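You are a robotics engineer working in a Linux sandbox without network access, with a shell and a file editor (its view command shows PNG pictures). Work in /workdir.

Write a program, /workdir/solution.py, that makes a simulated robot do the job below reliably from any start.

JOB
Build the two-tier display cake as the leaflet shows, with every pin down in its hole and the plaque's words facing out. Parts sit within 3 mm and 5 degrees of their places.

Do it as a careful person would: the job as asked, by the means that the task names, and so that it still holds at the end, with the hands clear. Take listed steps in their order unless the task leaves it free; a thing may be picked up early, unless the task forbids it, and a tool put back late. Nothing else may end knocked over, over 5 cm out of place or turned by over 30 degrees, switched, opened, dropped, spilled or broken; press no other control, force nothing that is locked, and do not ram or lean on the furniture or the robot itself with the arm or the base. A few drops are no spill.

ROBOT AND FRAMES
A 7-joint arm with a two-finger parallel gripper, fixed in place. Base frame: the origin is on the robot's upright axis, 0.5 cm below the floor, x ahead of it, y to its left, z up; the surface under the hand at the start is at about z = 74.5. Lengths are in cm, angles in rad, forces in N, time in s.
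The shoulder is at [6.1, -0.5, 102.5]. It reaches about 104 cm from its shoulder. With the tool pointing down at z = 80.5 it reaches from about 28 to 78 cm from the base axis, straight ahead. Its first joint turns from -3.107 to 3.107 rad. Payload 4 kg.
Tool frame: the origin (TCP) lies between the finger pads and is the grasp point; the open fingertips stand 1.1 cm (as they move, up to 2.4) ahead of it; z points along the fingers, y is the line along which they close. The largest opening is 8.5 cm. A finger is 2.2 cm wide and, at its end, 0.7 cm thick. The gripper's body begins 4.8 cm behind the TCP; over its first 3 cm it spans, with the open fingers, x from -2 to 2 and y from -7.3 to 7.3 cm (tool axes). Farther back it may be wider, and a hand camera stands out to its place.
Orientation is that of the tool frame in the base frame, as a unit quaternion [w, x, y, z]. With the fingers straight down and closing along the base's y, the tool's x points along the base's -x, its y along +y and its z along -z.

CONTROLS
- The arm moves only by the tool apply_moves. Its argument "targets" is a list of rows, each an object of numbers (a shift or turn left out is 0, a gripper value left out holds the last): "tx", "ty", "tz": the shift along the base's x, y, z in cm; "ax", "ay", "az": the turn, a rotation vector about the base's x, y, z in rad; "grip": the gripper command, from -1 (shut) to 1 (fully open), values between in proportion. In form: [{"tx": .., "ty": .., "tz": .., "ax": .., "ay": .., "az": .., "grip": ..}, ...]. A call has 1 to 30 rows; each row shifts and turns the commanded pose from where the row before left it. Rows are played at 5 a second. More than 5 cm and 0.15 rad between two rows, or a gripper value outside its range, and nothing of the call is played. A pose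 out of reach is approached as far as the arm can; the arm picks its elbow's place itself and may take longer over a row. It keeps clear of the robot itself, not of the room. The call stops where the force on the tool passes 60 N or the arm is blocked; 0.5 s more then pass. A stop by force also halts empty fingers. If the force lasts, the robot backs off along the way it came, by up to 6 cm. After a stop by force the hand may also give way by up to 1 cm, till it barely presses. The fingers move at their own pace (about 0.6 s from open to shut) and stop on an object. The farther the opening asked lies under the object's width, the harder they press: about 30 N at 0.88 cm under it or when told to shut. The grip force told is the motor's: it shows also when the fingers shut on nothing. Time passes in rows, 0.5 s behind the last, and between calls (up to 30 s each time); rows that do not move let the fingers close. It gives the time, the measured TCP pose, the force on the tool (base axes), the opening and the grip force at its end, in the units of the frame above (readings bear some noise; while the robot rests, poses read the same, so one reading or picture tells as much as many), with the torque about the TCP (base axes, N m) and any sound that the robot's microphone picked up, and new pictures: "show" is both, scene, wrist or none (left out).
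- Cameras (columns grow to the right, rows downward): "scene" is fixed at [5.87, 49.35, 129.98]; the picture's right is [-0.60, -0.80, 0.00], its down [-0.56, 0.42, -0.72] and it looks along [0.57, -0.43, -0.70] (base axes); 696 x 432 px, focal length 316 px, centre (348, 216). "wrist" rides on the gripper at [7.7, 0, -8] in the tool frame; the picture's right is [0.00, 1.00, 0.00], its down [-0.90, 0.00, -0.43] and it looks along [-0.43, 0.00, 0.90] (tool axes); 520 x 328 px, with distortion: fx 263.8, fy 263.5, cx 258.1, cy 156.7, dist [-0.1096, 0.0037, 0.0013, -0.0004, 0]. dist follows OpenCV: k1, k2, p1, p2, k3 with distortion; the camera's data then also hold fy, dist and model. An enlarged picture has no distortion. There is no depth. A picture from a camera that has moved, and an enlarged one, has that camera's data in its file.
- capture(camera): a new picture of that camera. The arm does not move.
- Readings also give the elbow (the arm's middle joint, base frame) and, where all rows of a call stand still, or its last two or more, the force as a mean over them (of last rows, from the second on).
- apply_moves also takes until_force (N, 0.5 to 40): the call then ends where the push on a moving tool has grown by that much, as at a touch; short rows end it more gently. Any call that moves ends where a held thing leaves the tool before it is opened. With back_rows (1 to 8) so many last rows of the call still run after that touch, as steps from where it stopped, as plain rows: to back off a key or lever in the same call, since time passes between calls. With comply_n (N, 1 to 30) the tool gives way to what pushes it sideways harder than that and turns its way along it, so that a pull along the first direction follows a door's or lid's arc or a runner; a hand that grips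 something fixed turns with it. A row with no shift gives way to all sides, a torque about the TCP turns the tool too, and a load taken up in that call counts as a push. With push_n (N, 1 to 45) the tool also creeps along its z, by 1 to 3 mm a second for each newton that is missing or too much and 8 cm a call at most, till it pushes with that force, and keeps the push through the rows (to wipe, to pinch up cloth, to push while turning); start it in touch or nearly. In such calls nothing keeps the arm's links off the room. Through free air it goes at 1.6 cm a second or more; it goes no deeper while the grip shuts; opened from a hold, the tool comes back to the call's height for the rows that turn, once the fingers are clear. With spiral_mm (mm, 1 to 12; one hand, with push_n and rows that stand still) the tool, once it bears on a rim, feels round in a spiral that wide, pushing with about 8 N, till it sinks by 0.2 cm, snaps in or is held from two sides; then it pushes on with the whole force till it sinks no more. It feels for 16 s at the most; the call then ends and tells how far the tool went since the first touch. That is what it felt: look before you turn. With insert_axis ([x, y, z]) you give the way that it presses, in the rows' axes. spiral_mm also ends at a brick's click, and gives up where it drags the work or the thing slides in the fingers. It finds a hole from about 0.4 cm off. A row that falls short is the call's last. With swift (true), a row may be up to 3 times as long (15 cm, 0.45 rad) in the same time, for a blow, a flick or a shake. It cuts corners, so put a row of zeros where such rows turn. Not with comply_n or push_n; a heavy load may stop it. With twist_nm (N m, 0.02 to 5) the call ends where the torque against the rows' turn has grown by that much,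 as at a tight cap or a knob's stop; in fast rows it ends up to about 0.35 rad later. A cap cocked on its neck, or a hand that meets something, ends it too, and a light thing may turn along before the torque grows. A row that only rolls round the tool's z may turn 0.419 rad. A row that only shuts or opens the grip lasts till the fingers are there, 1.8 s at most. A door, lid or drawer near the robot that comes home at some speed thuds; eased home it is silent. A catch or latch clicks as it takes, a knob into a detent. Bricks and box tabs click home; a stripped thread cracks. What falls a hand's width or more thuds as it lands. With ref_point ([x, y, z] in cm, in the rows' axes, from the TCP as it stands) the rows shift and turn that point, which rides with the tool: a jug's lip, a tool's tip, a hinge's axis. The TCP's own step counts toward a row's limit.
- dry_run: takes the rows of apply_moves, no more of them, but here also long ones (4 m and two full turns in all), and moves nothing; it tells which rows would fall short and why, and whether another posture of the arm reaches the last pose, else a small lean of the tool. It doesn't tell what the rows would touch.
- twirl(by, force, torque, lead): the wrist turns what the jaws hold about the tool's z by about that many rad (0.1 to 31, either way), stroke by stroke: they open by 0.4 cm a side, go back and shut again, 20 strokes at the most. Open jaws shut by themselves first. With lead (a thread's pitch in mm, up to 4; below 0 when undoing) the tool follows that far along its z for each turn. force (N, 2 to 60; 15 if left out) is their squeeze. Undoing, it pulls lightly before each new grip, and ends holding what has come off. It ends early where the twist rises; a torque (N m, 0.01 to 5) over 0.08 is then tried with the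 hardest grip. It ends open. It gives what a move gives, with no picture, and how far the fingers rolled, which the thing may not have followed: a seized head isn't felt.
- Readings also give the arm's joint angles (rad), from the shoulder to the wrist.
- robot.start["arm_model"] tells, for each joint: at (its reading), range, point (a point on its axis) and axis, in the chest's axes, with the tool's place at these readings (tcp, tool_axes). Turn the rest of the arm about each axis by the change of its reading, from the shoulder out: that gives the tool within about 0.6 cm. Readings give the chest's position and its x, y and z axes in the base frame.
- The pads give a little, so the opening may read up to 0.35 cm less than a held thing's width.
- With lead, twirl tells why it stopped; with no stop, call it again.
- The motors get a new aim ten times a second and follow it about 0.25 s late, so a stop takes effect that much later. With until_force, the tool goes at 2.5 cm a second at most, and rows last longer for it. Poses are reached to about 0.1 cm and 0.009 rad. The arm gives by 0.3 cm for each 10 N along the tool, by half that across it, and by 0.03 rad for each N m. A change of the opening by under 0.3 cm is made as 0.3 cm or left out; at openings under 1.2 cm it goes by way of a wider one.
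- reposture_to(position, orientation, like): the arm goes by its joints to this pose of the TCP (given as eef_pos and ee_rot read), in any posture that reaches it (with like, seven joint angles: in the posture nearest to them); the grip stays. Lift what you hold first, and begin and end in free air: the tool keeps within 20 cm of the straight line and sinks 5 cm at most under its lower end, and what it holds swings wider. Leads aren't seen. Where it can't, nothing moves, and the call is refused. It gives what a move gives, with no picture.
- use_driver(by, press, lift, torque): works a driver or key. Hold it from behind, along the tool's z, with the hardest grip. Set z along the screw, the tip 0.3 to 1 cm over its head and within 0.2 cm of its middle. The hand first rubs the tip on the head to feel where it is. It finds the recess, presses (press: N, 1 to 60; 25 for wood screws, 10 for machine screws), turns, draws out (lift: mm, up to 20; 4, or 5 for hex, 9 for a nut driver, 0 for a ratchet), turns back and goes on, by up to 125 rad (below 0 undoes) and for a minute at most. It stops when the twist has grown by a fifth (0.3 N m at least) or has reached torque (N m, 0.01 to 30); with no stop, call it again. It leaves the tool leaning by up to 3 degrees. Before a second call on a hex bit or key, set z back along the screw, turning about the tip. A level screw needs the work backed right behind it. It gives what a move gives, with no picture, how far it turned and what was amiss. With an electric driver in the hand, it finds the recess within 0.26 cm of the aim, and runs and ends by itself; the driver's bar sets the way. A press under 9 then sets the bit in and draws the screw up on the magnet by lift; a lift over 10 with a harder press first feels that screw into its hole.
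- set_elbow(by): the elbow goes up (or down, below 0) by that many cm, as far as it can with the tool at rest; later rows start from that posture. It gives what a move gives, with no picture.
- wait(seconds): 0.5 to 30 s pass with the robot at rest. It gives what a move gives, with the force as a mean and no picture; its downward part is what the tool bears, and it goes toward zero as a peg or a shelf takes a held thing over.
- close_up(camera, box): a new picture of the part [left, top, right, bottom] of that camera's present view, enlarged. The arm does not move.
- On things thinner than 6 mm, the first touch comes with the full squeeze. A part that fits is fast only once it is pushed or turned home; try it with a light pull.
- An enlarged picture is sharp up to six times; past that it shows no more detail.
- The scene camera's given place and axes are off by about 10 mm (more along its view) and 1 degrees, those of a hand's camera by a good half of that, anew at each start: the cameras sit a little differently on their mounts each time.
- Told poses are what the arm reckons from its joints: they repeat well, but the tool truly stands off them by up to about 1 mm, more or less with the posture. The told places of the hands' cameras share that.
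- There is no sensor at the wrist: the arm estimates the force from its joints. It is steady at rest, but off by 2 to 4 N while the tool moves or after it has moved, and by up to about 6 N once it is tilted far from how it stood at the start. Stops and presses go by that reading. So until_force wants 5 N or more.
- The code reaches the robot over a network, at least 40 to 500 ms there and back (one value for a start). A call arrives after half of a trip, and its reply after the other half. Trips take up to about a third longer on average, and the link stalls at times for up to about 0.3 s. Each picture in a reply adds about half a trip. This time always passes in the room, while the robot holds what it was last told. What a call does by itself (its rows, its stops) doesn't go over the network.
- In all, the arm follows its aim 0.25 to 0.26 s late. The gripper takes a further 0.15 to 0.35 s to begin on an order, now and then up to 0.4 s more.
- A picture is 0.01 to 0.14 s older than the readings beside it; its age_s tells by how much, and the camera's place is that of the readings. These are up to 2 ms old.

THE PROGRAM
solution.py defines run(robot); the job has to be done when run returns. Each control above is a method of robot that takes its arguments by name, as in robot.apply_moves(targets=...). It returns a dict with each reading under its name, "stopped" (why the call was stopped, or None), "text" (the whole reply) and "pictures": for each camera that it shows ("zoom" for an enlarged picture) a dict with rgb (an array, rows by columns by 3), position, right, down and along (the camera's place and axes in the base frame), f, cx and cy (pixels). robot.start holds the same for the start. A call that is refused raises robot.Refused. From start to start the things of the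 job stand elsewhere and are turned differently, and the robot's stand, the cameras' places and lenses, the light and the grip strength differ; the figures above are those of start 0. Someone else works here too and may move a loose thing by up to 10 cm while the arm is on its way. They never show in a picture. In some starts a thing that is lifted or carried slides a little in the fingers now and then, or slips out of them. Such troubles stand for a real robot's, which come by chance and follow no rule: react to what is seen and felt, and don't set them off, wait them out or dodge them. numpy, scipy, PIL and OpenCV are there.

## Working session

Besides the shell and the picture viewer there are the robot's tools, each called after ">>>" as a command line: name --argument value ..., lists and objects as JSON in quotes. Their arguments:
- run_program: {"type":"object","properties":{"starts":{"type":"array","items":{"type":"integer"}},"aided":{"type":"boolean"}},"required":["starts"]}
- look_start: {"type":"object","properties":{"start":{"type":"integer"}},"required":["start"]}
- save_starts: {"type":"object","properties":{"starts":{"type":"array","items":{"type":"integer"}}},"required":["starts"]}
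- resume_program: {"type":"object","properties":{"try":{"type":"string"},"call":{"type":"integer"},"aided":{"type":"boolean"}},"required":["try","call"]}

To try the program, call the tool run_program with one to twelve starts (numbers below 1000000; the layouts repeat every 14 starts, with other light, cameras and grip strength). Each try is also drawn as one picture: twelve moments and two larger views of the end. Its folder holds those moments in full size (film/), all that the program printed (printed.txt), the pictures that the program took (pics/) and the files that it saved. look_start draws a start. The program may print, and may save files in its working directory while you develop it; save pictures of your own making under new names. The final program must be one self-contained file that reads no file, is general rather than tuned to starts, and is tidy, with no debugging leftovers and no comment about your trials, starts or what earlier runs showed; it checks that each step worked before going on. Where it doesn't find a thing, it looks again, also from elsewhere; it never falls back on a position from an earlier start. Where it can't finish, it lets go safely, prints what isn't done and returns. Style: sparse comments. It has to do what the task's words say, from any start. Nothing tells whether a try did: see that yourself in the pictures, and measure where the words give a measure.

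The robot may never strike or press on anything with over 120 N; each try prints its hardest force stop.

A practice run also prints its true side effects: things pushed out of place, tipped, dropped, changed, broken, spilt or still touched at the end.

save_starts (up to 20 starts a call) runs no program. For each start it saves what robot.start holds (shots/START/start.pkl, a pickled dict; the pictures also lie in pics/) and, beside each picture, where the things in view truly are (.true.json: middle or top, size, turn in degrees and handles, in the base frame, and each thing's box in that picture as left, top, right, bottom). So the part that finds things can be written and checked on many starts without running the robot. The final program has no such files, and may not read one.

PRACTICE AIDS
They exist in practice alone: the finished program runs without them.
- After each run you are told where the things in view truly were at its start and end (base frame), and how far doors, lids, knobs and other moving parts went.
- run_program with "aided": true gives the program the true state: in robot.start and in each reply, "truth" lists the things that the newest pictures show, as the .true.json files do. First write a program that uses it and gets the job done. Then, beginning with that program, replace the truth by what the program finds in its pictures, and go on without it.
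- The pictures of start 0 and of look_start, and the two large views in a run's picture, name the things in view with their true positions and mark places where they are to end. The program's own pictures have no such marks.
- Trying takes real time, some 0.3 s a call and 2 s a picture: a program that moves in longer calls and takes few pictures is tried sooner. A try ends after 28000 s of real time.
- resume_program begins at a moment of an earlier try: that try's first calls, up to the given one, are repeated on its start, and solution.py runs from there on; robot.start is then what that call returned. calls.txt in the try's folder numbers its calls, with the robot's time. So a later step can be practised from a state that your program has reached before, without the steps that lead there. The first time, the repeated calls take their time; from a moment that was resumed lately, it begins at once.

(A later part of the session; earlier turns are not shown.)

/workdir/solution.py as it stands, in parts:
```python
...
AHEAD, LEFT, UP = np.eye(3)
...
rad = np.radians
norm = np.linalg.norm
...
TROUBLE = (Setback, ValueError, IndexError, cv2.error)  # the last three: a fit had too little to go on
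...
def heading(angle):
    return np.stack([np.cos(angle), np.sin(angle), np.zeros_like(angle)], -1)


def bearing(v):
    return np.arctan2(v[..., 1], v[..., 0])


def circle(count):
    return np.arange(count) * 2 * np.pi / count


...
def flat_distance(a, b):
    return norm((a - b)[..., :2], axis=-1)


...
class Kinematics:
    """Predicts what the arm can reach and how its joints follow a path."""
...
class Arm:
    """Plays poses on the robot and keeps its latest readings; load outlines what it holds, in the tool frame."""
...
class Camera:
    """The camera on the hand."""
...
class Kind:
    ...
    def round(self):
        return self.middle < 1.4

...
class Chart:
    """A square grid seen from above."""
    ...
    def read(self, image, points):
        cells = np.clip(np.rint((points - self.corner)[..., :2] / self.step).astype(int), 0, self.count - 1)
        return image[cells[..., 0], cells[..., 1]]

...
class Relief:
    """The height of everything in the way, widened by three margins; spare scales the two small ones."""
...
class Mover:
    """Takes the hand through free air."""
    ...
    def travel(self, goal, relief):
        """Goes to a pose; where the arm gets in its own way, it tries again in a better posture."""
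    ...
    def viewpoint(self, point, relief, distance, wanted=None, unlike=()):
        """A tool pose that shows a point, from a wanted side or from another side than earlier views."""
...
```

```bash
cd /workdir && diff runs/059_start173/solution.py dev/final_050.py | head -60; sed -n 1874,1998p solution.py
```

```text
2348,2361d2347
< 
< def run(robot):
<     arm = Arm(robot); kin = Kinematics(robot.start)
<     robot.start.setdefault("pictures", {}).update(robot.capture(camera="wrist")["pictures"])
<     mover = Mover(arm, Camera(robot, arm), kin)
<     chart = Chart(30 * AHEAD, 90, 0.5)
<     relief = Relief(chart, np.where(flat_distance(chart.points, np.array([40.9, 43.5, 0])) < 11, 99.0, 80.0))
<     point = np.array([32.1, 37.2, 77.7])
<     mover.travel(mover.viewpoint(point, relief, 20, wanted=0.7 * UP + heading(rad(-144))), relief)
<     p = robot.capture(camera="wrist")["pictures"]["wrist"]
<     d = point - p["position"]
<     u, v = p["cx"] + p["f"] * (d @ p["right"]) / (d @ p["along"]), p["cy"] + p["f"] * (d @ p["down"]) / (d @ p["along"])
<     r = robot.close_up(camera="wrist", box=[int(u - 72), int(v - 45), int(u + 72), int(v + 45)])
<     print([{k: t[k] for k in t if k not in ("box", "size")} for t in r["truth"] if "plaque" in t["name"] or "large" in t["name"]])
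class Surveyor:
    """Moves the camera about to set up the scene and to keep it current."""

    def __init__(self, mover):
        self.mover, self.arm, self.camera, self.kin = mover, mover.arm, mover.camera, mover.kin
        self.scene, self.sweep_turns = None, cycle(rad([8, -8, 0, 20, -20]))

    def sweep(self, azimuth, table, relief):
        views = []
        offsets = rad(np.linspace(-65, 65, 6))
        if self.kin.split(self.arm.pose)[0] > azimuth:
            offsets = offsets[::-1]
        for radius, lean, way in ((46, 0, 1), (50, 24, -1), (60, 42, 1)):
            for offset in offsets[::way]:
                with suppress(Setback):
                    self.mover.travel(self.kin.join([azimuth + offset, radius, table + 30, 0, -rad(lean), 0]), relief)
                    views.append(self.camera.wide())
        return views

    def look_around(self, point, relief, distance, slope, turn=0.0):
        sides = bearing(point - self.kin.shoulder) + turn + circle(4)
        return [self.mover.look_at(point, relief, distance, wanted=UP + slope * heading(side)) for side in sides]

    def set_up(self, overview):
        """Finds the bare cake, calibrates the camera on it, and takes stock of the table."""
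        chart, table = Chart(30 * AHEAD, 90, 0.5), ROUGH_TABLE_HEIGHT
        relief = Relief(chart, np.full(chart.points.shape[:2], table + 16))
        heights = table + np.array([-2.4, 0, 2.0])
        in_reach = (abs(norm(chart.points, axis=-1) - 68) < 32) & (abs(bearing(chart.points)) < 1.7)
        top = find_board([overview], chart, heights, in_reach)
        with suppress(Setback):
            self.mover.untwist(self.kin.join([self.kin.split(self.arm.pose)[0], 50, table + 30, 0, 0, 0]), relief)
        for turn in (0.0, 0.8, -0.8, 0.4):
            views = self.sweep(turn if top is None else bearing(top - self.kin.shoulder), table, relief)
            if (top := find_board(views, chart, heights, in_reach)) is None:
                continue
            with suppress(*TROUBLE):
                views += self.look_around(top, relief, 28, 0.55, turn)
                self.camera.learn_colours(views[-4:], top)
                if cake := calibrate(views, self.camera.mount, top):
                    self.scene = Scene(cake)
                    self.scene.take_stock(views)
                    return self.find_slot()
        raise Setback("the large cake and its slot were not found")

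    def find_slot(self):
        """Turns the cake's frame to the one of three possible sides that has the slot."""
        scene = self.scene
        cakes, relief = scene.cake @ Pose(R=rot_z(circle(3))), scene.relief()
        scores = [slot_score(self.mover.look_at(slot.p, relief, 26, 6, wanted=UP + 0.15 * slot.x), slot)
                  for slot in cakes @ Pose(SLOT)]
        scene.cake = cakes[np.argmax(scores)]

    def find_cake_again(self, slope=0.5):
        scene = self.scene
        heights, before, chart = scene.heights(), scene.cake, Chart(scene.cake.p, 38)
        around = flat_distance(scene.chart.points, before.p)
        relief = Relief(scene.chart, np.maximum(heights, heights[around < 9].max() * (around < 20)))
        for turn in (0.0, 0.8, 0.4):
            views = self.look_around(scene.cake.p, relief, 36, slope, turn)
            top = find_board(views, chart, [scene.table], flat_distance(chart.points, before.p) < 22, 0.55)
            scene.match_cake(views, before.p if top is None else top)
            if scene.track_cake(views):
                if not scene.seats[0].filled and flat_distance(scene.cake.p, before.p) > 1:
                    self.find_slot()
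                return views
        raise Setback("the large cake was not found again")

    def survey(self):
        scene = self.scene
        self.find_cake_again()
        relief = Relief(scene.chart, np.maximum(scene.heights(), scene.table + 12))
        self.arm.set_opening(FULL_OPENING)
        azimuth = bearing(scene.cake.p - self.kin.shoulder) + next(self.sweep_turns)
        scene.take_stock(self.sweep(azimuth, scene.table, relief))

    def inspect(self):
        """Looks at the cake from all sides and marks as empty each seat that does not show its part's colour."""
        scene = self.scene
        views = self.find_cake_again(slope=0.9)
        for seat in scene.seats:
            body = seat.kind.body
            if seat.filled and body.tinted:
                axis = scene.pose_of(seat).carry(outer(body.heights(4), UP))
                shown = [view.sample(view.layer(body.colour), view.project(axis)).mean() for view in views]
                seat.filled = max(shown) > 0.4

    def measure(self, part):
        """Measures a loose part from close by, and the fruit next to it."""
        scene, relief, views = self.scene, self.scene.relief(), []
        beside = [other for other in scene.loose if other.kind.round and other is not part and not other.measured
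                  and flat_distance(other.centre, part.centre) < 7]
        radius = max([part.kind.reach + 2] + [flat_distance(other.centre, part.centre) + 2 for other in beside])
        may_lie = part.kind is SMALL_CAKE or not part.upright
        grounds = {scene.ground(point) for point in square(part.centre, 2.4, 1.2) if may_lie}
        for count in range(1, 5):
            views.append(self.mover.look_at(part.centre, relief, 20, radius, unlike=views))
            if count >= (2 if part.upright and part.kind in (CANDLE, SMALL_CAKE) else 3):
                if pose := measure(part.kind, part.centre, grounds, views):
                    break
        else:
            scene.refute(part)
            raise Setback(f"the {part.kind.name} is not where it was seen")
        part.pose, part.measured = pose, True
        if part.kind in (PLAQUE, CANDLE) and not part.upright:
            lowest = pose.carry(part.kind.points)[:, 2].min()
            part.pose = pose.shifted(np.clip(min((z - lowest for z in grounds or [lowest]), key=abs), -0.2, 0.2) * UP)
        if part.kind is PLAQUE and part.upright and flat_distance(pose.p, scene.cake.p) > 13:
            scene.plaque_stand = pose
        for other in beside:
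            pose = measure_fruit(other.kind, other.centre, views[:3])
            if pose and norm(other.kind.centre(pose) - other.centre) < 1.2:
                other.pose, other.measured = pose, True


# ---------------------------------------------------------------- handling

SQUEEZE = 0.9
SLACK_GRIP, FIRM_GRIP = 8.0, 18.5  # N
HOVER = 7.0
ON_THE_RIM = PIN_LENGTH + 0.12
PROBES = [[(0, 0)], [(0, 0), (0.27, 0), (-0.27, 0)], [(0.14, 0.24), (0.14, -0.24), (-0.14, -0.24), (-0.14, 0.24)],
          [(0, 0), (0.52, 0), (-0.52, 0)]]
```

```bash
cd /workdir && cat > dev/x_check.py <<'E'

def run(robot):
    print("REPLY", robot.start.get("stopped"), "|", robot.start["text"][:420].replace("\n", " ; "))
    things = robot.capture(camera="scene").get("truth")
    if not things:
        return
    arm = Arm(robot); kin = Kinematics(robot.start)
    robot.start.setdefault("pictures", {}).update(robot.capture(camera="wrist")["pictures"])
    mover = Mover(arm, Camera(robot, arm), kin)
    big = next(t for t in things if "large" in t["name"])
    c, yaw = np.array(big["centre"]), rad(big["yaw"])
    chart = Chart(30 * AHEAD, 90, 0.5)
    relief = Relief(chart, np.where(flat_distance(chart.points, c) < 11, c[2] + 21, c[2] + 12))
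    for side in yaw - np.pi / 2 + circle(4):
        with suppress(*TROUBLE):
            mover.travel(mover.viewpoint(c + 4 * UP + 5 * heading(side), relief, 32, wanted=UP + 1.0 * heading(side)), relief)
            for t in robot.capture(camera="wrist")["truth"]:
                if not any(o["name"] == t["name"] and norm(np.array(o["centre"]) - t["centre"]) < 0.5 for o in things):
                    things.append(t)
    for name in dict.fromkeys(t["name"] for t in things):
        rows = []
        for t in things:
            if t["name"] == name and "stand" not in name and "large" not in name:
                d = np.array(t["centre"]) - c
                rows.append((round(np.degrees(bearing(d) - yaw + np.pi / 2)) % 360, round(float(norm(d[:2])), 1), round(float(d[2]), 1), t.get("tilt"))
                            + ((round(t["yaw"] - big["yaw"]) % 360,) if "plaque" in name or "small" in name else ()))
        if rows:
            print(name, sorted(rows))
E
cat dev/final_050.py dev/x_check.py > solution.py
```

```text
(no output)
```

>>> resume_program --try "060_start176" --call 246

```text
start 176: the program ran to its end; ended at 567 s after 1 calls; force stops 0; side effects: none; picture: runs/061_start176/film.png
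truly, at the start (base frame, cm): large display cake middle [47.6, 39.8, 78.8], turned -38.0 degrees; green melon ball middle [39.7, 67.8, 75.9], turned -25.0 degrees; orange melon ball middle [21.8, 39.6, 75.9], turned -140.0 degrees; wax strawberry middle [29.1, 68.6, 76.2], turned 80.0 degrees; green melon ball middle [22.8, 75.4, 75.9], turned 114.0 degrees; orange melon ball middle [9.3, 62.0, 76.6], turned -75.0 degrees; wax strawberry middle [25.4, 28.6, 76.2], turned -121.0 degrees; green melon ball middle [43.3, 25.4, 76.6], turned -65.0 degrees; orange melon ball middle [7.4, 48.7, 75.9], turned -78.0 degrees; cake pillar middle [58.9, 20.3, 78.0], turned -143.0 degrees; cake pillar middle [41.2, 15.0, 78.0], turned -94.0 degrees; cake pillar middle [54.3, 23.8, 78.0], turned 179.0 degrees; small display cake middle [71.5, 30.6, 79.8], turned -28.0 degrees; birthday candle middle [64.3, 0.0, 79.4], turned 138.0 degrees; birthday candle middle [53.8, 15.8, 79.4], turned 138.0 degrees; birthday candle middle [57.2, 12.7, 79.4], turned 138.0 degrees
truly, at the end (base frame, cm): large display cake middle [47.6, 39.8, 78.8], turned -38.0 degrees; wax strawberry middle [44.9, 46.4, 83.5], turned -24.0 degrees; green melon ball middle [39.7, 67.8, 75.9], turned -25.0 degrees; orange melon ball middle [21.8, 39.6, 75.9], turned -140.0 degrees; wax strawberry middle [54.7, 38.9, 83.5], turned 111.0 degrees; green melon ball middle [22.8, 75.4, 75.9], turned 114.0 degrees; orange melon ball middle [9.3, 62.0, 76.6], turned -75.0 degrees; wax strawberry middle [43.3, 34.2, 83.5], turned -140.0 degrees; green melon ball middle [35.6, 64.2, 75.9], turned -166.0 degrees; orange melon ball middle [7.4, 48.7, 75.9], turned -78.0 degrees; cake pillar middle [58.9, 20.3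, 78.0], turned -143.0 degrees; cake pillar middle [41.2, 15.0, 78.0], turned -94.0 degrees; cake pillar middle [54.3, 23.8, 78.0], turned 179.0 degrees; small display cake middle [71.5, 30.6, 79.8], turned -28.0 degrees; birthday candle middle [64.3, 0.0, 79.4], turned 138.0 degrees; birthday candle middle [53.8, 15.8, 79.4], turned 138.0 degrees
REPLY stopped in row 4: the held thing left the tool; the commanded pose is now the measured one | t: 566.0 ; eef_pos: [22.43, 62.87, 83.46] ; ee_rot: [-0.095, 0.212, 0.963, 0.134] ; ft_force: [0.4, -0.2, 1.3] ; moment: [0.06, 0.12, -0.01] ; gripper_width: 1.79 ; grasp_force: 0.6 ; joint angles: [0.784, 1.042, -0.913, 1.306, 0.737, 0.862, 1.005] ; elbow: [32.1, 24.91, 124.08] ; joints allow a turn about the tool's z of: [5.061, -2.269] ; chest position: [0.0, -0.0, 102.49] ; chest axes: [[1.0, 0.0, 0.0], [0.0, 1.0, 0.0], [0.0, 0.0, 1.0
```

>>> resume_program --try "060_start177" --call 152

```text
start 177: the program ran to its end; ended at 313 s after 1 calls; force stops 0; side effects: none; picture: runs/062_start177/film.png
truly, at the start (base frame, cm): large display cake middle [53.2, 15.9, 77.2], turned -87.0 degrees; wax strawberry middle [68.6, 41.5, 74.6], turned -160.0 degrees; green melon ball middle [43.1, 54.7, 74.8], turned 80.0 degrees; orange melon ball middle [40.5, 33.0, 74.3], turned 106.0 degrees; wax strawberry middle [28.6, 36.9, 74.6], turned 102.0 degrees; green melon ball middle [42.1, 51.9, 75.1], turned -168.0 degrees; orange melon ball middle [35.6, 27.7, 74.3], turned 61.0 degrees; wax strawberry middle [35.1, 47.2, 74.6], turned -171.0 degrees; green melon ball middle [34.5, 33.0, 74.3], turned -122.0 degrees; orange melon ball middle [65.6, 36.5, 74.5], turned -84.0 degrees; cake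 pillar middle [32.3, -6.3, 76.4], turned 76.0 degrees; cake pillar middle [38.0, 5.9, 76.4], turned 128.0 degrees; cake pillar middle [31.8, 14.0, 76.4], turned -164.0 degrees; small display cake middle [64.3, -7.2, 78.2], turned 34.0 degrees; birthday candle middle [39.6, -23.6, 77.8], turned 91.0 degrees; birthday candle middle [44.1, -5.1, 77.8], turned 91.0 degrees
truly, at the end (base frame, cm): large display cake middle [53.2, 15.9, 77.2], turned -87.0 degrees; wax strawberry middle [68.6, 41.5, 74.6], turned -160.0 degrees; orange melon ball middle [40.5, 33.0, 74.3], turned 106.0 degrees; wax strawberry middle [57.1, 9.9, 81.9], turned 74.0 degrees; orange melon ball middle [35.6, 27.7, 74.3], turned 61.0 degrees; green melon ball middle [34.5, 33.0, 74.3], turned -122.0 degrees; orange melon ball middle [65.6, 36.5, 74.5], turned -84.0 degrees; cake pillar middle [32.3, -6.3, 76.4], turned 76.0 degrees; cake pillar middle [38.0, 5.9, 76.4], turned 128.0 degrees; cake pillar middle [31.8, 14.0, 76.4], turned -164.0 degrees; small display cake middle [64.3, -7.2, 78.2], turned 34.0 degrees; birthday candle middle [39.6, -23.6, 77.8], turned 91.0 degrees; birthday candle middle [44.1, -5.1, 77.8], turned 91.0 degrees; birthday candle middle [44.1, -9.7, 77.8], turned 91.0 degrees; birthday candle middle [44.2, -14.3, 77.8], turned 91.0 degrees; birthday candle middle [44.2, -18.9, 77.8], turned 91.0 degrees
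REPLY stopped in row 6: the held thing left the tool; the commanded pose is now the measured one | t: 312.8 ; eef_pos: [35.0, 60.15, 79.85] ; ee_rot: [-0.352, 0.506, 0.752, 0.235] ; ft_force: [-1.1, -0.6, -1.0] ; moment: [0.17, 0.14, -0.27] ; gripper_width: 1.77 ; grasp_force: 0.5 ; joint angles: [0.288, 1.286, -0.995, 1.489, 0.241, 0.353, 1.159] ; elbow: [44.81, 10.61, 114.81] ; joints allow a turn about the tool's z of: [5.236, -2.618] ; chest position: [0.0, 0.02, 102.48] ; chest axes: [[1.0, 0.0, 0.0], [0.0, 1.0, 0.0], [0.0, 0.0, 1
```

>>> resume_program --try "060_start176" --call 769 --aided true

```text
start 176: the program ran to its end; ended at 1701 s after 10 calls; force stops 0; side effects: none; picture: runs/063_start176/film.png
truly, at the start (base frame, cm): large display cake middle [47.6, 39.8, 78.8], turned -38.0 degrees; green melon ball middle [39.7, 67.8, 75.9], turned -25.0 degrees; orange melon ball middle [21.8, 39.6, 75.9], turned -140.0 degrees; wax strawberry middle [29.1, 68.6, 76.2], turned 80.0 degrees; green melon ball middle [22.8, 75.4, 75.9], turned 114.0 degrees; orange melon ball middle [9.3, 62.0, 76.6], turned -75.0 degrees; wax strawberry middle [25.4, 28.6, 76.2], turned -121.0 degrees; green melon ball middle [43.3, 25.4, 76.6], turned -65.0 degrees; orange melon ball middle [7.4, 48.7, 75.9], turned -78.0 degrees; cake pillar middle [58.9, 20.3, 78.0], turned -143.0 degrees; cake pillar middle [41.2, 15.0, 78.0], turned -94.0 degrees; cake pillar middle [54.3, 23.8, 78.0], turned 179.0 degrees; small display cake middle [71.5, 30.6, 79.8], turned -28.0 degrees; birthday candle middle [64.3, 0.0, 79.4], turned 138.0 degrees; birthday candle middle [53.8, 15.8, 79.4], turned 138.0 degrees; birthday candle middle [57.2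, 12.7, 79.4], turned 138.0 degrees
truly, at the end (base frame, cm): large display cake middle [47.6, 38.6, 78.8], turned -36.0 degrees; wax strawberry middle [44.7, 45.1, 83.5], turned 2.0 degrees; green melon ball middle [49.8, 38.9, 84.4], turned 64.0 degrees; orange melon ball middle [21.8, 39.6, 75.9], turned -140.0 degrees; wax strawberry middle [54.7, 37.9, 83.5], turned 113.0 degrees; green melon ball middle [51.7, 44.8, 84.4], turned -11.0 degrees; orange melon ball middle [9.1, 61.8, 76.6], turned -74.0 degrees; wax strawberry middle [43.5, 32.9, 83.5], turned -138.0 degrees; green melon ball middle [35.1, 54.9, 75.9], turned -167.0 degrees; orange melon ball middle [49.8, 46.6, 84.6], turned 60.0 degrees; cake pillar middle [40.1, 41.1, 83.5], turned 71.0 degrees; cake pillar middle [49.1, 36.5, 85.8], turned -176.0 degrees; cake pillar middle [54.3, 23.8, 78.0], turned 179.0 degrees; small display cake middle [71.5, 30.6, 79.8], turned -28.0 degrees; birthday candle middle [45.5, 31.7, 83.2], turned 157.0 degrees; birthday candle middle [45.0, 36.9, 83.3], turned -67.0 degrees
REPLY None | t: 1679.1 ; eef_pos: [68.61, 17.01, 96.62] ; ee_rot: [0.001, 0.991, 0.133, -0.004] ; ft_force: [0.9, 0.4, 2.8] ; moment: [0.07, 0.35, -0.03] ; gripper_width: 1.68 ; grasp_force: 0.1 ; joint angles: [0.328, 0.929, 0.218, 0.649, -0.173, 1.583, 0.072] ; elbow: [38.2, 10.31, 127.58] ; joints allow a turn about the tool's z of: [3.316, -3.142] ; chest position: [0.0, -0.0, 102.49] ; chest axes: [[1.0, 0.0, 0.0], [0.0, 1.0, 0.0], [0.0, 0.0, 1.0
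wax strawberry [(0, 7.0, 4.7, 0), (120, 7.1, 4.7, 0), (240, 7.1, 4.7, 0)]
orange melon ball [(201, 8.3, 5.8, 0), (275, 44.9, -2.2, 143), (304, 25.8, -2.9, 60)]
green melon ball [(134, 2.2, 5.6, 143), (183, 7.4, 5.6, 143), (253, 20.5, -2.9, 60)]
cake pillar [(60, 16.2, -0.8, 0), (72, 2.6, 7.0, 0), (288, 7.9, 4.7, 96)]
small display cake [(107, 25.2, 1.0, 0, 8)]
birthday candle [(19, 7.2, 4.4, 95), (59, 28.3, 0.6, 12), (339, 3.1, 4.5, 93)]
```

```bash
cd /workdir && python3 - <<'E'
s=open('dev/x_check.py').read()
s=s.replace('''    for side in yaw - np.pi / 2 + circle(4):
        with suppress(*TROUBLE):
            mover.travel(mover.viewpoint(c + 4 * UP + 5 * heading(side), relief, 32, wanted=UP + 1.0 * heading(side)), relief)
''','''    front = yaw - np.pi / 2
    looks = [(c + 4 * UP + 5 * heading(side), 32, UP + heading(side)) for side in front + circle(4)]
    looks += [(c - 3 * UP + r * heading(front), 24, UP + 0.2 * heading(front)) for r in (17, 21, 25)]
    looks += [(c + 16 * UP, 17, UP)]
    for point, distance, wanted in looks:
        with suppress(*TROUBLE):
            mover.travel(mover.viewpoint(point, relief, distance, wanted=wanted), relief)
''').replace('[:420]','[:40]')
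open('dev/x_check.py','w').write(s)
E
cat dev/final_050.py dev/x_check.py > solution.py; tail -1 runs/060_start17[4-9]/calls.txt runs/060_start18*/calls.txt runs/057_start173/calls.txt 2>/dev/null || for f in runs/060_start*/calls.txt runs/057_start173/calls.txt; do echo $f $(tail -n 1 $f); done
```

```text
runs/060_start174/calls.txt 740 1672.5 s apply_moves
runs/060_start175/calls.txt 855 1688.8 s apply_moves
runs/060_start176/calls.txt 769 1675.0 s apply_moves
runs/060_start177/calls.txt 834 1591.5 s apply_moves
runs/060_start178/calls.txt 732 1517.5 s apply_moves
runs/060_start179/calls.txt 736 1510.7 s apply_moves
runs/060_start180/calls.txt 666 1280.9 s apply_moves
runs/060_start181/calls.txt 702 1568.4 s apply_moves
runs/060_start182/calls.txt 688 1372.7 s apply_moves
runs/060_start183/calls.txt 681 1566.1 s apply_moves
runs/057_start173/calls.txt 786 1569.9 s apply_moves
```

>>> resume_program --try "057_start173" --call 786 --aided true

```text
start 173: the program ran to its end; ended at 1613 s after 20 calls; force stops 0; side effects: none; picture: runs/064_start173/film.png
truly, at the start (base frame, cm): large display cake middle [40.8, 43.6, 78.2], turned -55.0 degrees; wax strawberry middle [34.7, 60.7, 75.7], turned -145.0 degrees; green melon ball middle [12.6, 50.8, 76.1], turned -95.0 degrees; orange melon ball middle [4.5, 54.9, 76.1], turned -138.0 degrees; wax strawberry middle [27.6, 73.4, 75.6], turned -150.0 degrees; green melon ball middle [-4.5, 70.1, 75.4], turned 142.0 degrees; orange melon ball middle [10.4, 78.3, 75.4], turned 66.0 degrees; wax strawberry middle [41.2, 63.9, 75.7], turned -176.0 degrees; green melon ball middle [28.6, 38.1, 76.1], turned -10.0 degrees; orange melon ball middle [16.3, 35.4, 75.4], turned 158.0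 degrees; cake pillar middle [37.9, 11.2, 77.5], turned 27.0 degrees; cake pillar middle [64.4, -1.3, 77.5], turned -16.0 degrees; cake pillar middle [30.4, 24.2, 77.5], turned -16.0 degrees; small display cake middle [65.1, 34.1, 79.3], turned 49.0 degrees; birthday candle middle [51.5, 4.5, 78.8], turned 125.0 degrees; birthday candle middle [44.7, 22.2, 78.8], turned 125.0 degrees
truly, at the end (base frame, cm): large display cake middle [40.9, 43.5, 78.2], turned -54.0 degrees; wax strawberry middle [47.3, 40.6, 83.0], turned -116.0 degrees; green melon ball middle [39.1, 36.7, 82.7], turned -145.0 degrees; orange melon ball middle [43.9, 37.1, 82.7], turned 79.0 degrees; wax strawberry middle [40.2, 50.6, 83.0], turned -35.0 degrees; green melon ball middle [47.7, 45.4, 82.7], turned 118.0 degrees; orange melon ball middle [44.9, 49.4, 82.7], turned -67.0 degrees; wax strawberry middle [35.1, 39.4, 83.0], turned 2.0 degrees; green melon ball middle [35.8, 48.5, 82.7], turned 55.0 degrees; orange melon ball middle [33.8, 44.1, 82.7], turned -88.0 degrees; small display cake middle [40.9, 43.4, 90.9], turned 65.0 degrees; birthday candle middle [39.3, 40.1, 94.3], turned -64.0 degrees; birthday candle middle [38.7, 46.4, 94.3], turned -169.0 degrees; birthday candle middle [44.6, 43.7, 94.3], turned -125.0 degrees; birthday candle middle [43.1, 40.4, 94.3], turned -79.0 degrees; birthday candle middle [37.2, 43.0, 94.3], turned -155.0 degrees
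REPLY None | t: 1569.9 ; eef_pos: [67.34, 11.65, 98.39]
wax strawberry [(120, 7.0, 4.8, 0), (240, 7.1, 4.8, 0), (359, 7.1, 4.8, 0)]
green melon ball [(39, 7.0, 4.5, 0), (160, 7.1, 4.5, 0), (280, 7.1, 4.5, 0)]
orange melon ball [(79, 7.1, 4.5, 0), (200, 7.1, 4.5, 0), (319, 7.1, 4.5, 0)]
cake pillar [(59, 3.6, 5.6, 0), (180, 3.6, 5.6, 0), (300, 3.6, 5.6, 0)]
small display cake [(54, 0.1, 12.7, 0, 119)]
birthday candle [(29, 3.8, 16.1, 0), (89, 3.8, 16.1, 1), (147, 3.7, 16.1, 1), (209, 3.5, 16.1, 1), (271, 3.6, 16.1, 1), (332, 3.7, 16.1, 1)]
birthday plaque [(0, 10.8, -0.5, 0, 0)]
```

>>> resume_program --try "060_start178" --call 732 --aided true

```text
start 178: the program ran to its end; ended at 1556 s after 20 calls; force stops 0; side effects: none; picture: runs/065_start178/film.png
truly, at the start (base frame, cm): large display cake middle [64.1, 20.8, 78.6], turned -98.0 degrees; wax strawberry middle [38.4, 22.9, 76.0], turned 169.0 degrees; green melon ball middle [55.0, 36.2, 75.7], turned -15.0 degrees; orange melon ball middle [69.9, 41.8, 76.5], turned -5.0 degrees; wax strawberry middle [43.0, 44.5, 76.0], turned -180.0 degrees; green melon ball middle [52.2, 64.4, 76.5], turned 45.0 degrees; orange melon ball middle [44.9, 33.5, 75.7], turned -64.0 degrees; wax strawberry middle [46.7, 21.0, 76.1], turned 163.0 degrees; green melon ball middle [77.5, 52.0, 75.9], turned -84.0 degrees; orange melon ball middle [57.1, 34.9, 76.5], turned -13.0 degrees; cake pillar middle [42.8, 18.5, 77.8], turned -113.0 degrees; cake pillar middle [51.4, -28.9, 77.8], turned 35.0 degrees; cake pillar middle [47.4, 7.4, 77.8], turned -44.0 degrees; small display cake middle [68.0, -3.2, 79.6], turned 114.0 degrees; birthday candle middle [44.1, -16.4, 79.2], turned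 86.0 degrees; birthday candle middle [49.9, 1.7, 79.2], turned 86.0 degrees
truly, at the end (base frame, cm): large display cake middle [64.1, 20.8, 78.6], turned -98.0 degrees; wax strawberry middle [57.1, 21.7, 83.4], turned -55.0 degrees; green melon ball middle [63.8, 27.9, 83.1], turned 16.0 degrees; orange melon ball middle [59.4, 26.0, 83.1], turned -69.0 degrees; wax strawberry middle [68.4, 26.4, 83.4], turned -83.0 degrees; green melon ball middle [58.2, 17.0, 83.1], turned 128.0 degrees; orange melon ball middle [62.0, 14.0, 83.1], turned -17.0 degrees; wax strawberry middle [66.8, 14.3, 83.4], turned -1.0 degrees; green melon ball middle [70.4, 17.5, 83.1], turned 46.0 degrees; orange melon ball middle [71.1, 22.3, 83.1], turned -159.0 degrees; cake pillar middle [62.0, 17.9, 84.2], turned -91.0 degrees; cake pillar middle [62.8, 24.1, 84.2], turned 42.0 degrees; small display cake middle [64.2, 20.8, 91.3], turned 143.0 degrees; birthday candle middle [64.7, 24.4, 94.6], turned 95.0 degrees; birthday candle middle [63.8, 17.1, 94.6], turned -146.0 degrees; birthday candle middle [67.2, 18.5, 94.6], turned 153.0 degrees
REPLY None | t: 1517.5 ; eef_pos: [55.14, -28.42, 98.8]
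wax strawberry [(1, 7.1, 4.8, 0), (121, 7.0, 4.8, 0), (240, 7.1, 4.8, 0)]
green melon ball [(41, 7.0, 4.5, 0), (160, 7.1, 4.5, 0), (280, 7.1, 4.5, 0)]
orange melon ball [(81, 7.1, 4.5, 0), (200, 7.2, 4.5, 0), (320, 7.0, 4.5, 0)]
cake pillar [(62, 3.6, 5.6, 0), (180, 3.7, 5.6, 0), (300, 3.5, 5.6, 0)]
small display cake [(188, 0.1, 12.7, 0, 241)]
birthday candle [(32, 3.6, 16.0, 0), (93, 3.7, 16.0, 0), (151, 3.9, 16.0, 0), (210, 3.8, 16.0, 1), (269, 3.6, 16.0, 0), (330, 3.6, 16.0, 0)]
```

```bash
cd /workdir && python3 - <<'E'
s=open('dev/x_check.py').read()
s=s.replace('''    looks += [(c - 3 * UP + r * heading(front), 24, UP + 0.2 * heading(front)) for r in (17, 21, 25)]
    looks += [(c + 16 * UP, 17, UP)]
    for point, distance, wanted in looks:
''','''    looks += [(c + 16 * UP, 17, UP)]
    looks += [(c - 3 * UP + r * heading(front + a), d, UP + k * heading(front)) for a in (0, 0.3, -0.3) for d, k in ((24, 0.2), (21, -0.2)) for r in (19, 23, 27)]
    for n, (point, distance, wanted) in enumerate(looks):
        if n > 4 and any(t["name"] == "birthday plaque" for t in things):
            break
''')
open('dev/x_check.py','w').write(s)
E
cat dev/final_050.py dev/x_check.py > solution.py
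```

```text
(no output)
```

>>> resume_program --try "060_start178" --call 732 --aided true

```text
start 178: the program ran to its end; ended at 1584 s after 50 calls; force stops 0; side effects: none; picture: runs/066_start178/film.png
truly, at the start (base frame, cm): large display cake middle [64.1, 20.8, 78.6], turned -98.0 degrees; wax strawberry middle [38.4, 22.9, 76.0], turned 169.0 degrees; green melon ball middle [55.0, 36.2, 75.7], turned -15.0 degrees; orange melon ball middle [69.9, 41.8, 76.5], turned -5.0 degrees; wax strawberry middle [43.0, 44.5, 76.0], turned -180.0 degrees; green melon ball middle [52.2, 64.4, 76.5], turned 45.0 degrees; orange melon ball middle [44.9, 33.5, 75.7], turned -64.0 degrees; wax strawberry middle [46.7, 21.0, 76.1], turned 163.0 degrees; green melon ball middle [77.5, 52.0, 75.9], turned -84.0 degrees; orange melon ball middle [57.1, 34.9, 76.5], turned -13.0 degrees; cake pillar middle [42.8, 18.5, 77.8], turned -113.0 degrees; cake pillar middle [51.4, -28.9, 77.8], turned 35.0 degrees; cake pillar middle [47.4, 7.4, 77.8], turned -44.0 degrees; small display cake middle [68.0, -3.2, 79.6], turned 114.0 degrees; birthday candle middle [44.1, -16.4, 79.2], turned 86.0 degrees; birthday candle middle [49.9, 1.7, 79.2], turned 86.0 degrees
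truly, at the end (base frame, cm): large display cake middle [64.1, 20.8, 78.6], turned -98.0 degrees; orange melon ball middle [62.0, 14.0, 83.1], turned -17.0 degrees; small display cake middle [64.2, 20.8, 91.3], turned 143.0 degrees; birthday candle middle [63.8, 17.1, 94.6], turned -146.0 degrees; birthday plaque middle [53.5, 22.3, 78.1], turned -98.0 degrees; wax fruit stand middle [56.4, 47.4, 75.8], turned -90.0 degrees
REPLY None | t: 1517.5 ; eef_pos: [55.14, -28.42, 98.8]
wax strawberry [(1, 7.1, 4.8, 0), (121, 7.0, 4.8, 0), (240, 7.1, 4.8, 0)]
green melon ball [(41, 7.0, 4.5, 0), (160, 7.1, 4.5, 0), (280, 7.1, 4.5, 0)]
orange melon ball [(81, 7.1, 4.5, 0), (200, 7.2, 4.5, 0), (320, 7.0, 4.5, 0)]
cake pillar [(62, 3.6, 5.6, 0), (180, 3.7, 5.6, 0), (300, 3.5, 5.6, 0)]
small display cake [(188, 0.1, 12.7, 0, 241)]
birthday candle [(32, 3.6, 16.0, 0), (93, 3.7, 16.0, 0), (151, 3.9, 16.0, 0), (210, 3.8, 16.0, 1), (269, 3.6, 16.0, 0), (330, 3.6, 16.0, 0)]
```

>>> resume_program --try "060_start179" --call 736 --aided true

```text
start 179: the program ran to its end; ended at 1548 s after 24 calls; force stops 0; side effects: none; picture: runs/067_start179/film.png
truly, at the start (base frame, cm): large display cake middle [48.8, 34.9, 78.5], turned 14.0 degrees; wax strawberry middle [37.5, 70.3, 75.9], turned 179.0 degrees; green melon ball middle [64.2, 52.2, 75.6], turned -126.0 degrees; orange melon ball middle [51.0, 65.2, 75.6], turned 44.0 degrees; wax strawberry middle [34.0, 44.7, 76.0], turned 152.0 degrees; green melon ball middle [62.0, 65.1, 76.4], turned -143.0 degrees; orange melon ball middle [46.2, 48.4, 76.1], turned 38.0 degrees; wax strawberry middle [29.8, 59.7, 75.9], turned -78.0 degrees; green melon ball middle [32.8, 34.9, 75.6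], turned 148.0 degrees; orange melon ball middle [27.9, 57.4, 76.2], turned -46.0 degrees; cake pillar middle [56.5, -7.8, 77.7], turned 111.0 degrees; cake pillar middle [63.7, -9.0, 77.7], turned 125.0 degrees; cake pillar middle [34.3, 19.6, 77.7], turned -154.0 degrees; small display cake middle [61.6, 14.5, 79.5], turned -24.0 degrees; birthday candle middle [43.2, -5.7, 79.1], turned 103.0 degrees; birthday candle middle [43.5, 13.3, 79.1], turned 103.0 degrees
truly, at the end (base frame, cm): large display cake middle [48.8, 34.9, 78.5], turned 14.0 degrees; green melon ball middle [42.3, 32.0, 83.0], turned -126.0 degrees; orange melon ball middle [44.9, 40.8, 83.0], turned -65.0 degrees; wax strawberry middle [42.0, 36.9, 83.3], turned 4.0 degrees; wax strawberry middle [54.0, 39.8, 83.3], turned 73.0 degrees; green melon ball middle [49.6, 41.9, 83.0], turned -177.0 degrees; orange melon ball middle [45.7, 28.6, 83.0], turned 120.0 degrees; cake pillar middle [48.0, 38.4, 84.1], turned -109.0 degrees; small display cake middle [48.9, 34.9, 91.2], turned -106.0 degrees; birthday candle middle [46.4, 37.6, 94.5], turned 162.0 degrees; birthday candle middle [52.5, 35.8, 94.5], turned -172.0 degrees; birthday candle middle [51.5, 32.3, 94.5], turned -138.0 degrees; birthday candle middle [47.9, 31.4, 94.5], turned -78.0 degrees; birthday candle middle [50.0, 38.5, 94.5], turned -62.0 degrees; birthday candle middle [45.3, 34.1, 94.5], turned -123.0 degrees; birthday plaque middle [51.4, 24.5, 78.0], turned 14.0 degrees
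REPLY None | t: 1510.7 ; eef_pos: [73.56, 1.91, 98.62] ; 
wax strawberry [(0, 7.1, 4.8, 0), (119, 7.1, 4.8, 0), (240, 7.1, 4.8, 0)]
green melon ball [(40, 7.2, 4.5, 0), (159, 7.0, 4.5, 0), (280, 7.1, 4.5, 0)]
orange melon ball [(80, 7.1, 4.5, 0), (199, 7.1, 4.5, 0), (320, 7.0, 4.5, 0)]
cake pillar [(60, 3.6, 5.6, 0), (179, 3.6, 5.6, 0), (301, 3.5, 5.6, 0)]
small display cake [(76, 0.1, 12.7, 0, 240)]
birthday candle [(32, 3.7, 16.0, 1), (90, 3.8, 16.0, 0), (148, 3.8, 16.0, 0), (208, 3.6, 16.0, 0), (269, 3.6, 16.0, 0), (332, 3.6, 16.0, 0)]
birthday plaque [(0, 10.7, -0.5, 0, 0)]
```

>>> resume_program --try "060_start180" --call 666 --aided true

```text
start 180: the program ran to its end; ended at 1323 s after 22 calls; force stops 0; side effects: none; picture: runs/068_start180/film.png
truly, at the start (base frame, cm): large display cake middle [42.6, 42.2, 77.8], turned -53.0 degrees; wax strawberry middle [19.9, 77.2, 75.2], turned -79.0 degrees; green melon ball middle [38.1, 75.1, 74.9], turned -43.0 degrees; orange melon ball middle [36.8, 55.4, 74.9], turned -164.0 degrees; wax strawberry middle [20.4, 45.5, 75.2], turned 97.0 degrees; green melon ball middle [16.4, 46.3, 75.4], turned 28.0 degrees; orange melon ball middle [0.6, 58.9, 74.9], turned -160.0 degrees; wax strawberry middle [43.5, 72.1, 75.2], turned -34.0 degrees; green melon ball middle [28.4, 41.3, 75.7], turned -61.0 degrees; orange melon ball middle [31.4, 71.2, 74.9], turned 154.0 degrees; cake pillar middle [16.5, 44.3, 77.0], turned -21.0 degrees; cake pillar middle [54.5, 24.7, 77.0], turned -60.0 degrees; cake pillar middle [42.3, 23.2, 77.0], turned -100.0 degrees; small display cake middle [67.1, 45.4, 78.8], turned -123.0 degrees; birthday candle middle [51.0, -2.0, 78.4], turned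 124.0 degrees; birthday candle middle [44.7, 15.9, 78.4], turned 124.0 degrees
truly, at the end (base frame, cm): large display cake middle [42.6, 42.2, 77.8], turned -53.0 degrees; green melon ball middle [49.4, 44.3, 82.2], turned 102.0 degrees; orange melon ball middle [35.5, 42.6, 82.2], turned -89.0 degrees; wax strawberry middle [37.0, 37.9, 82.5], turned -107.0 degrees; green melon ball middle [41.0, 35.3, 82.2], turned 11.0 degrees; wax strawberry middle [49.2, 39.4, 82.5], turned -121.0 degrees; orange melon ball middle [45.9, 35.9, 82.2], turned -96.0 degrees; cake pillar middle [43.1, 38.7, 83.4], turned 1.0 degrees; small display cake middle [42.6, 42.3, 90.5], turned -52.0 degrees; birthday candle middle [40.3, 45.2, 93.8], turned 19.0 degrees; birthday candle middle [46.3, 42.8, 93.8], turned -153.0 degrees; birthday candle middle [39.0, 41.8, 93.8], turned -154.0 degrees; birthday candle middle [44.9, 39.4, 93.8], turned -49.0 degrees; birthday candle middle [41.2, 38.9, 93.8], turned 131.0 degrees; birthday candle middle [44.0, 45.7, 93.8], turned 87.0 degrees; birthday plaque middle [34.0, 35.8, 77.2], turned -53.0 degrees
REPLY None | t: 1280.9 ; eef_pos: [67.14, 27.47, 97.83]
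wax strawberry [(1, 7.1, 4.7, 0), (120, 7.2, 4.7, 0), (239, 7.1, 4.7, 0)]
green melon ball [(40, 7.1, 4.4, 0), (160, 7.1, 4.4, 0), (280, 7.1, 4.4, 0)]
orange melon ball [(81, 7.1, 4.4, 0), (200, 7.2, 4.4, 0), (320, 7.1, 4.4, 0)]
cake pillar [(61, 3.5, 5.6, 0), (180, 3.6, 5.6, 0), (299, 3.6, 5.6, 0)]
small display cake [(233, 0.1, 12.7, 0, 1)]
birthday candle [(30, 3.6, 16.0, 0), (92, 3.6, 16.0, 0), (152, 3.7, 16.0, 0), (211, 3.8, 16.0, 1), (270, 3.8, 16.0, 0), (329, 3.6, 16.0, 0)]
birthday plaque [(0, 10.7, -0.6, 0, 0)]
```

>>> resume_program --try "060_start181" --call 702 --aided true

```text
start 181: the program ran to its end; ended at 1613 s after 18 calls; force stops 0; side effects: none; picture: runs/069_start181/film.png
truly, at the start (base frame, cm): large display cake middle [52.9, 21.7, 78.4], turned -78.0 degrees; wax strawberry middle [32.9, 56.6, 75.9], turned -107.0 degrees; green melon ball middle [30.8, 59.6, 76.0], turned 10.0 degrees; orange melon ball middle [60.1, 38.8, 76.3], turned 73.0 degrees; wax strawberry middle [35.5, 43.1, 75.9], turned 89.0 degrees; green melon ball middle [34.7, 66.0, 75.5], turned 156.0 degrees; orange melon ball middle [49.4, 35.1, 76.0], turned -177.0 degrees; wax strawberry middle [30.8, 24.4, 75.8], turned 21.0 degrees; green melon ball middle [69.8, 43.3, 75.5], turned -174.0 degrees; orange melon ball middle [28.9, 44.9, 75.5], turned 57.0 degrees; cake pillar middle [37.5, 9.2, 77.6], turned -93.0 degrees; cake pillar middle [42.2, -30.5, 77.6], turned 9.0 degrees; cake pillar middle [36.4, -1.5, 77.6], turned 61.0 degrees; small display cake middle [64.3, -1.2, 79.4], turned -163.0 degrees; birthday candle middle [49.4, -16.7, 79.0], turned 112.0 degrees; birthday candle middle [46.7, 2.1, 79.0], turned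 112.0 degrees
truly, at the end (base frame, cm): large display cake middle [52.9, 21.7, 78.4], turned -78.0 degrees; orange melon ball middle [46.7, 25.0, 82.9], turned -67.0 degrees; wax strawberry middle [55.1, 28.4, 83.2], turned 160.0 degrees; green melon ball middle [50.2, 28.2, 82.9], turned 152.0 degrees; wax strawberry middle [46.0, 20.2, 83.2], turned -123.0 degrees; green melon ball middle [59.9, 20.7, 82.9], turned -166.0 degrees; orange melon ball middle [58.9, 25.4, 82.9], turned -136.0 degrees; cake pillar middle [50.5, 24.3, 84.0], turned -69.0 degrees; small display cake middle [52.9, 21.6, 91.1], turned 41.0 degrees; birthday candle middle [49.4, 22.8, 94.4], turned 49.0 degrees; birthday candle middle [52.2, 25.3, 94.4], turned 139.0 degrees; birthday candle middle [53.6, 18.0, 94.4], turned 154.0 degrees; birthday candle middle [56.4, 20.5, 94.4], turned -172.0 degrees; birthday candle middle [50.2, 19.2, 94.4], turned 82.0 degrees; birthday candle middle [55.7, 24.1, 94.4], turned -41.0 degrees; birthday plaque middle [42.3, 19.4, 77.9], turned -78.0 degrees
REPLY None | t: 1568.4 ; eef_pos: [59.16, -26.77, 98.48
orange melon ball [(80, 7.1, 4.5, 0), (200, 7.0, 4.5, 0), (320, 7.0, 4.5, 0)]
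wax strawberry [(0, 7.1, 4.8, 0), (120, 7.2, 4.8, 0), (240, 7.1, 4.8, 0)]
green melon ball [(40, 7.2, 4.5, 0), (160, 7.1, 4.5, 0), (281, 7.0, 4.5, 0)]
cake pillar [(61, 3.7, 5.6, 0), (179, 3.7, 5.6, 0), (301, 3.5, 5.6, 0)]
small display cake [(78, 0.1, 12.7, 0, 119)]
birthday candle [(31, 3.7, 16.0, 0), (89, 3.8, 16.0, 0), (149, 3.7, 16.0, 1), (209, 3.7, 16.0, 0), (269, 3.7, 16.0, 0), (331, 3.7, 16.0, 1)]
birthday plaque [(0, 10.8, -0.5, 0, 0)]
```

>>> resume_program --try "060_start182" --call 688 --aided true

```text
start 182: the program ran to its end; ended at 1416 s after 19 calls; force stops 0; side effects: none; picture: runs/070_start182/film.png
truly, at the start (base frame, cm): large display cake middle [52.3, 22.6, 77.8], turned -81.0 degrees; wax strawberry middle [48.2, 36.3, 75.2], turned 117.0 degrees; green melon ball middle [33.0, 44.6, 75.4], turned -68.0 degrees; orange melon ball middle [33.9, 56.9, 75.1], turned -174.0 degrees; wax strawberry middle [54.6, 56.0, 75.2], turned 171.0 degrees; green melon ball middle [67.0, 45.4, 75.4], turned -117.0 degrees; orange melon ball middle [60.0, 46.1, 74.9], turned 134.0 degrees; wax strawberry middle [36.8, 24.9, 75.2], turned 91.0 degrees; green melon ball middle [48.4, 39.4, 75.7], turned -111.0 degrees; orange melon ball middle [26.6, 41.1, 74.9], turned 93.0 degrees; cake pillar middle [54.5, -26.7, 77.0], turned -32.0 degrees; cake pillar middle [55.3, -7.2, 77.0], turned -52.0 degrees; cake pillar middle [37.6, 16.7, 77.0], turned -59.0 degrees; small display cake middle [66.4, 1.1, 78.8], turned -143.0 degrees; birthday candle middle [41.1, -17.7, 78.4], turned 98.0 degrees; birthday candle middle [43.2, 1.2, 78.4], turned 98.0 degrees
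truly, at the end (base frame, cm): large display cake middle [52.3, 22.6, 77.8], turned -81.0 degrees; wax strawberry middle [54.9, 29.2, 82.5], turned -63.0 degrees; green melon ball middle [50.0, 29.3, 82.2], turned 82.0 degrees; orange melon ball middle [46.2, 26.3, 82.2], turned 30.0 degrees; wax strawberry middle [45.3, 21.5, 82.5], turned -121.0 degrees; green melon ball middle [47.6, 17.2, 82.2], turned 139.0 degrees; orange melon ball middle [58.5, 25.9, 82.2], turned -108.0 degrees; cake pillar middle [50.0, 25.4, 83.4], turned -140.0 degrees; small display cake middle [52.3, 22.6, 90.5], turned 38.0 degrees; birthday candle middle [52.8, 19.0, 93.8], turned 107.0 degrees; birthday candle middle [55.7, 21.3, 93.8], turned -164.0 degrees; birthday candle middle [48.8, 24.0, 93.8], turned -163.0 degrees; birthday candle middle [51.7, 26.3, 93.8], turned 1.0 degrees; birthday candle middle [49.4, 20.3, 93.8], turned 31.0 degrees; birthday candle middle [55.2, 24.9, 93.8], turned 91.0 degrees; birthday plaque middle [41.6, 21.0, 77.2], turned -81.0 degrees
REPLY None | t: 1372.7 ; eef_pos: [54.62, -4.13, 97.87]
wax strawberry [(0, 7.1, 4.7, 0), (119, 7.1, 4.7, 0), (239, 7.1, 4.7, 0)]
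green melon ball [(40, 7.2, 4.4, 0), (160, 7.0, 4.4, 0), (280, 7.1, 4.4, 0)]
orange melon ball [(79, 7.1, 4.4, 0), (199, 7.0, 4.4, 0), (320, 7.1, 4.4, 0)]
cake pillar [(59, 3.5, 5.6, 0), (181, 3.6, 5.6, 0), (300, 3.6, 5.6, 0)]
small display cake [(171, 0.0, 12.7, 0, 119)]
birthday candle [(29, 3.7, 16.0, 0), (89, 3.6, 16.0, 0), (150, 3.6, 16.0, 0), (209, 3.7, 16.0, 1), (270, 3.7, 16.0, 0), (329, 3.8, 16.0, 0)]
birthday plaque [(0, 10.8, -0.6, 0, 0)]
```

>>> resume_program --try "060_start183" --call 681 --aided true

```text
start 183: the program ran to its end; ended at 1651 s after 51 calls; force stops 0; side effects: none; picture: runs/071_start183/film.png
truly, at the start (base frame, cm): large display cake middle [45.1, -36.4, 77.7], turned -126.0 degrees; wax strawberry middle [49.8, 5.4, 75.1], turned -42.0 degrees; green melon ball middle [70.4, 0.2, 75.3], turned -31.0 degrees; orange melon ball middle [59.0, -32.4, 74.8], turned 113.0 degrees; wax strawberry middle [81.8, -12.3, 75.1], turned -89.0 degrees; green melon ball middle [48.1, -6.4, 74.8], turned 58.0 degrees; orange melon ball middle [20.5, -33.1, 74.8], turned 179.0 degrees; wax strawberry middle [49.7, -21.1, 75.1], turned 17.0 degrees; green melon ball middle [41.8, 0.7, 75.5], turned 49.0 degrees; orange melon ball middle [69.5, -6.9, 75.5], turned -173.0 degrees; cake pillar middle [7.9, -63.8, 74.7], turned 122.0 degrees; cake pillar middle [15.2, -73.9, 76.9], turned 106.0 degrees; cake pillar middle [8.5, -67.3, 76.9], turned 60.0 degrees; small display cake middle [47.1, -65.8, 78.7], turned -98.0 degrees; birthday candle middle [10.7, -57.8, 78.3], turned 50.0 degrees; birthday candle middle [26.1, -46.8, 78.3], turned 50.0 degrees
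truly, at the end (base frame, cm): large display cake middle [45.1, -36.4, 77.7], turned -126.0 degrees; wax strawberry middle [51.5, -33.6, 82.4], turned -99.0 degrees; orange melon ball middle [40.0, -41.3, 82.1], turned -176.0 degrees; green melon ball middle [38.0, -36.9, 82.1], turned 89.0 degrees; orange melon ball middle [51.9, -38.4, 82.1], turned 164.0 degrees; wax strawberry middle [39.3, -32.3, 82.4], turned -167.0 degrees; green melon ball middle [48.1, -30.0, 82.1], turned -37.0 degrees; orange melon ball middle [43.3, -29.6, 82.1], turned 176.0 degrees; cake pillar middle [45.5, -32.9, 83.3], turned -119.0 degrees; cake pillar middle [41.8, -37.9, 83.3], turned -98.0 degrees; small display cake middle [45.1, -36.5, 90.4], turned -6.0 degrees; birthday candle middle [47.3, -33.5, 93.7], turned -46.0 degrees; birthday candle middle [41.4, -36.1, 93.7], turned -152.0 degrees; birthday candle middle [48.8, -36.8, 93.7], turned -121.0 degrees; birthday candle middle [43.0, -39.5, 93.7], turned -76.0 degrees; birthday candle middle [46.6, -39.9, 93.7], turned 119.0 degrees
REPLY None | t: 1566.1 ; eef_pos: [61.36, 8.6, 97.91] ; e
wax strawberry [(1, 7.1, 4.7, 0), (120, 7.1, 4.7, 0), (240, 7.0, 4.7, 0)]
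orange melon ball [(80, 7.1, 4.4, 0), (200, 7.1, 4.4, 0), (321, 7.0, 4.4, 0)]
green melon ball [(40, 7.1, 4.4, 0), (160, 7.1, 4.4, 0), (281, 7.1, 4.4, 0)]
cake pillar [(60, 3.6, 5.6, 0), (179, 3.6, 5.6, 0), (299, 3.5, 5.6, 0)]
small display cake [(126, 0.1, 12.7, 0, 120)]
birthday candle [(31, 3.7, 16.0, 0), (92, 3.7, 16.0, 0), (149, 3.8, 16.0, 1), (210, 3.7, 16.0, 0), (269, 3.6, 16.0, 0)]
```

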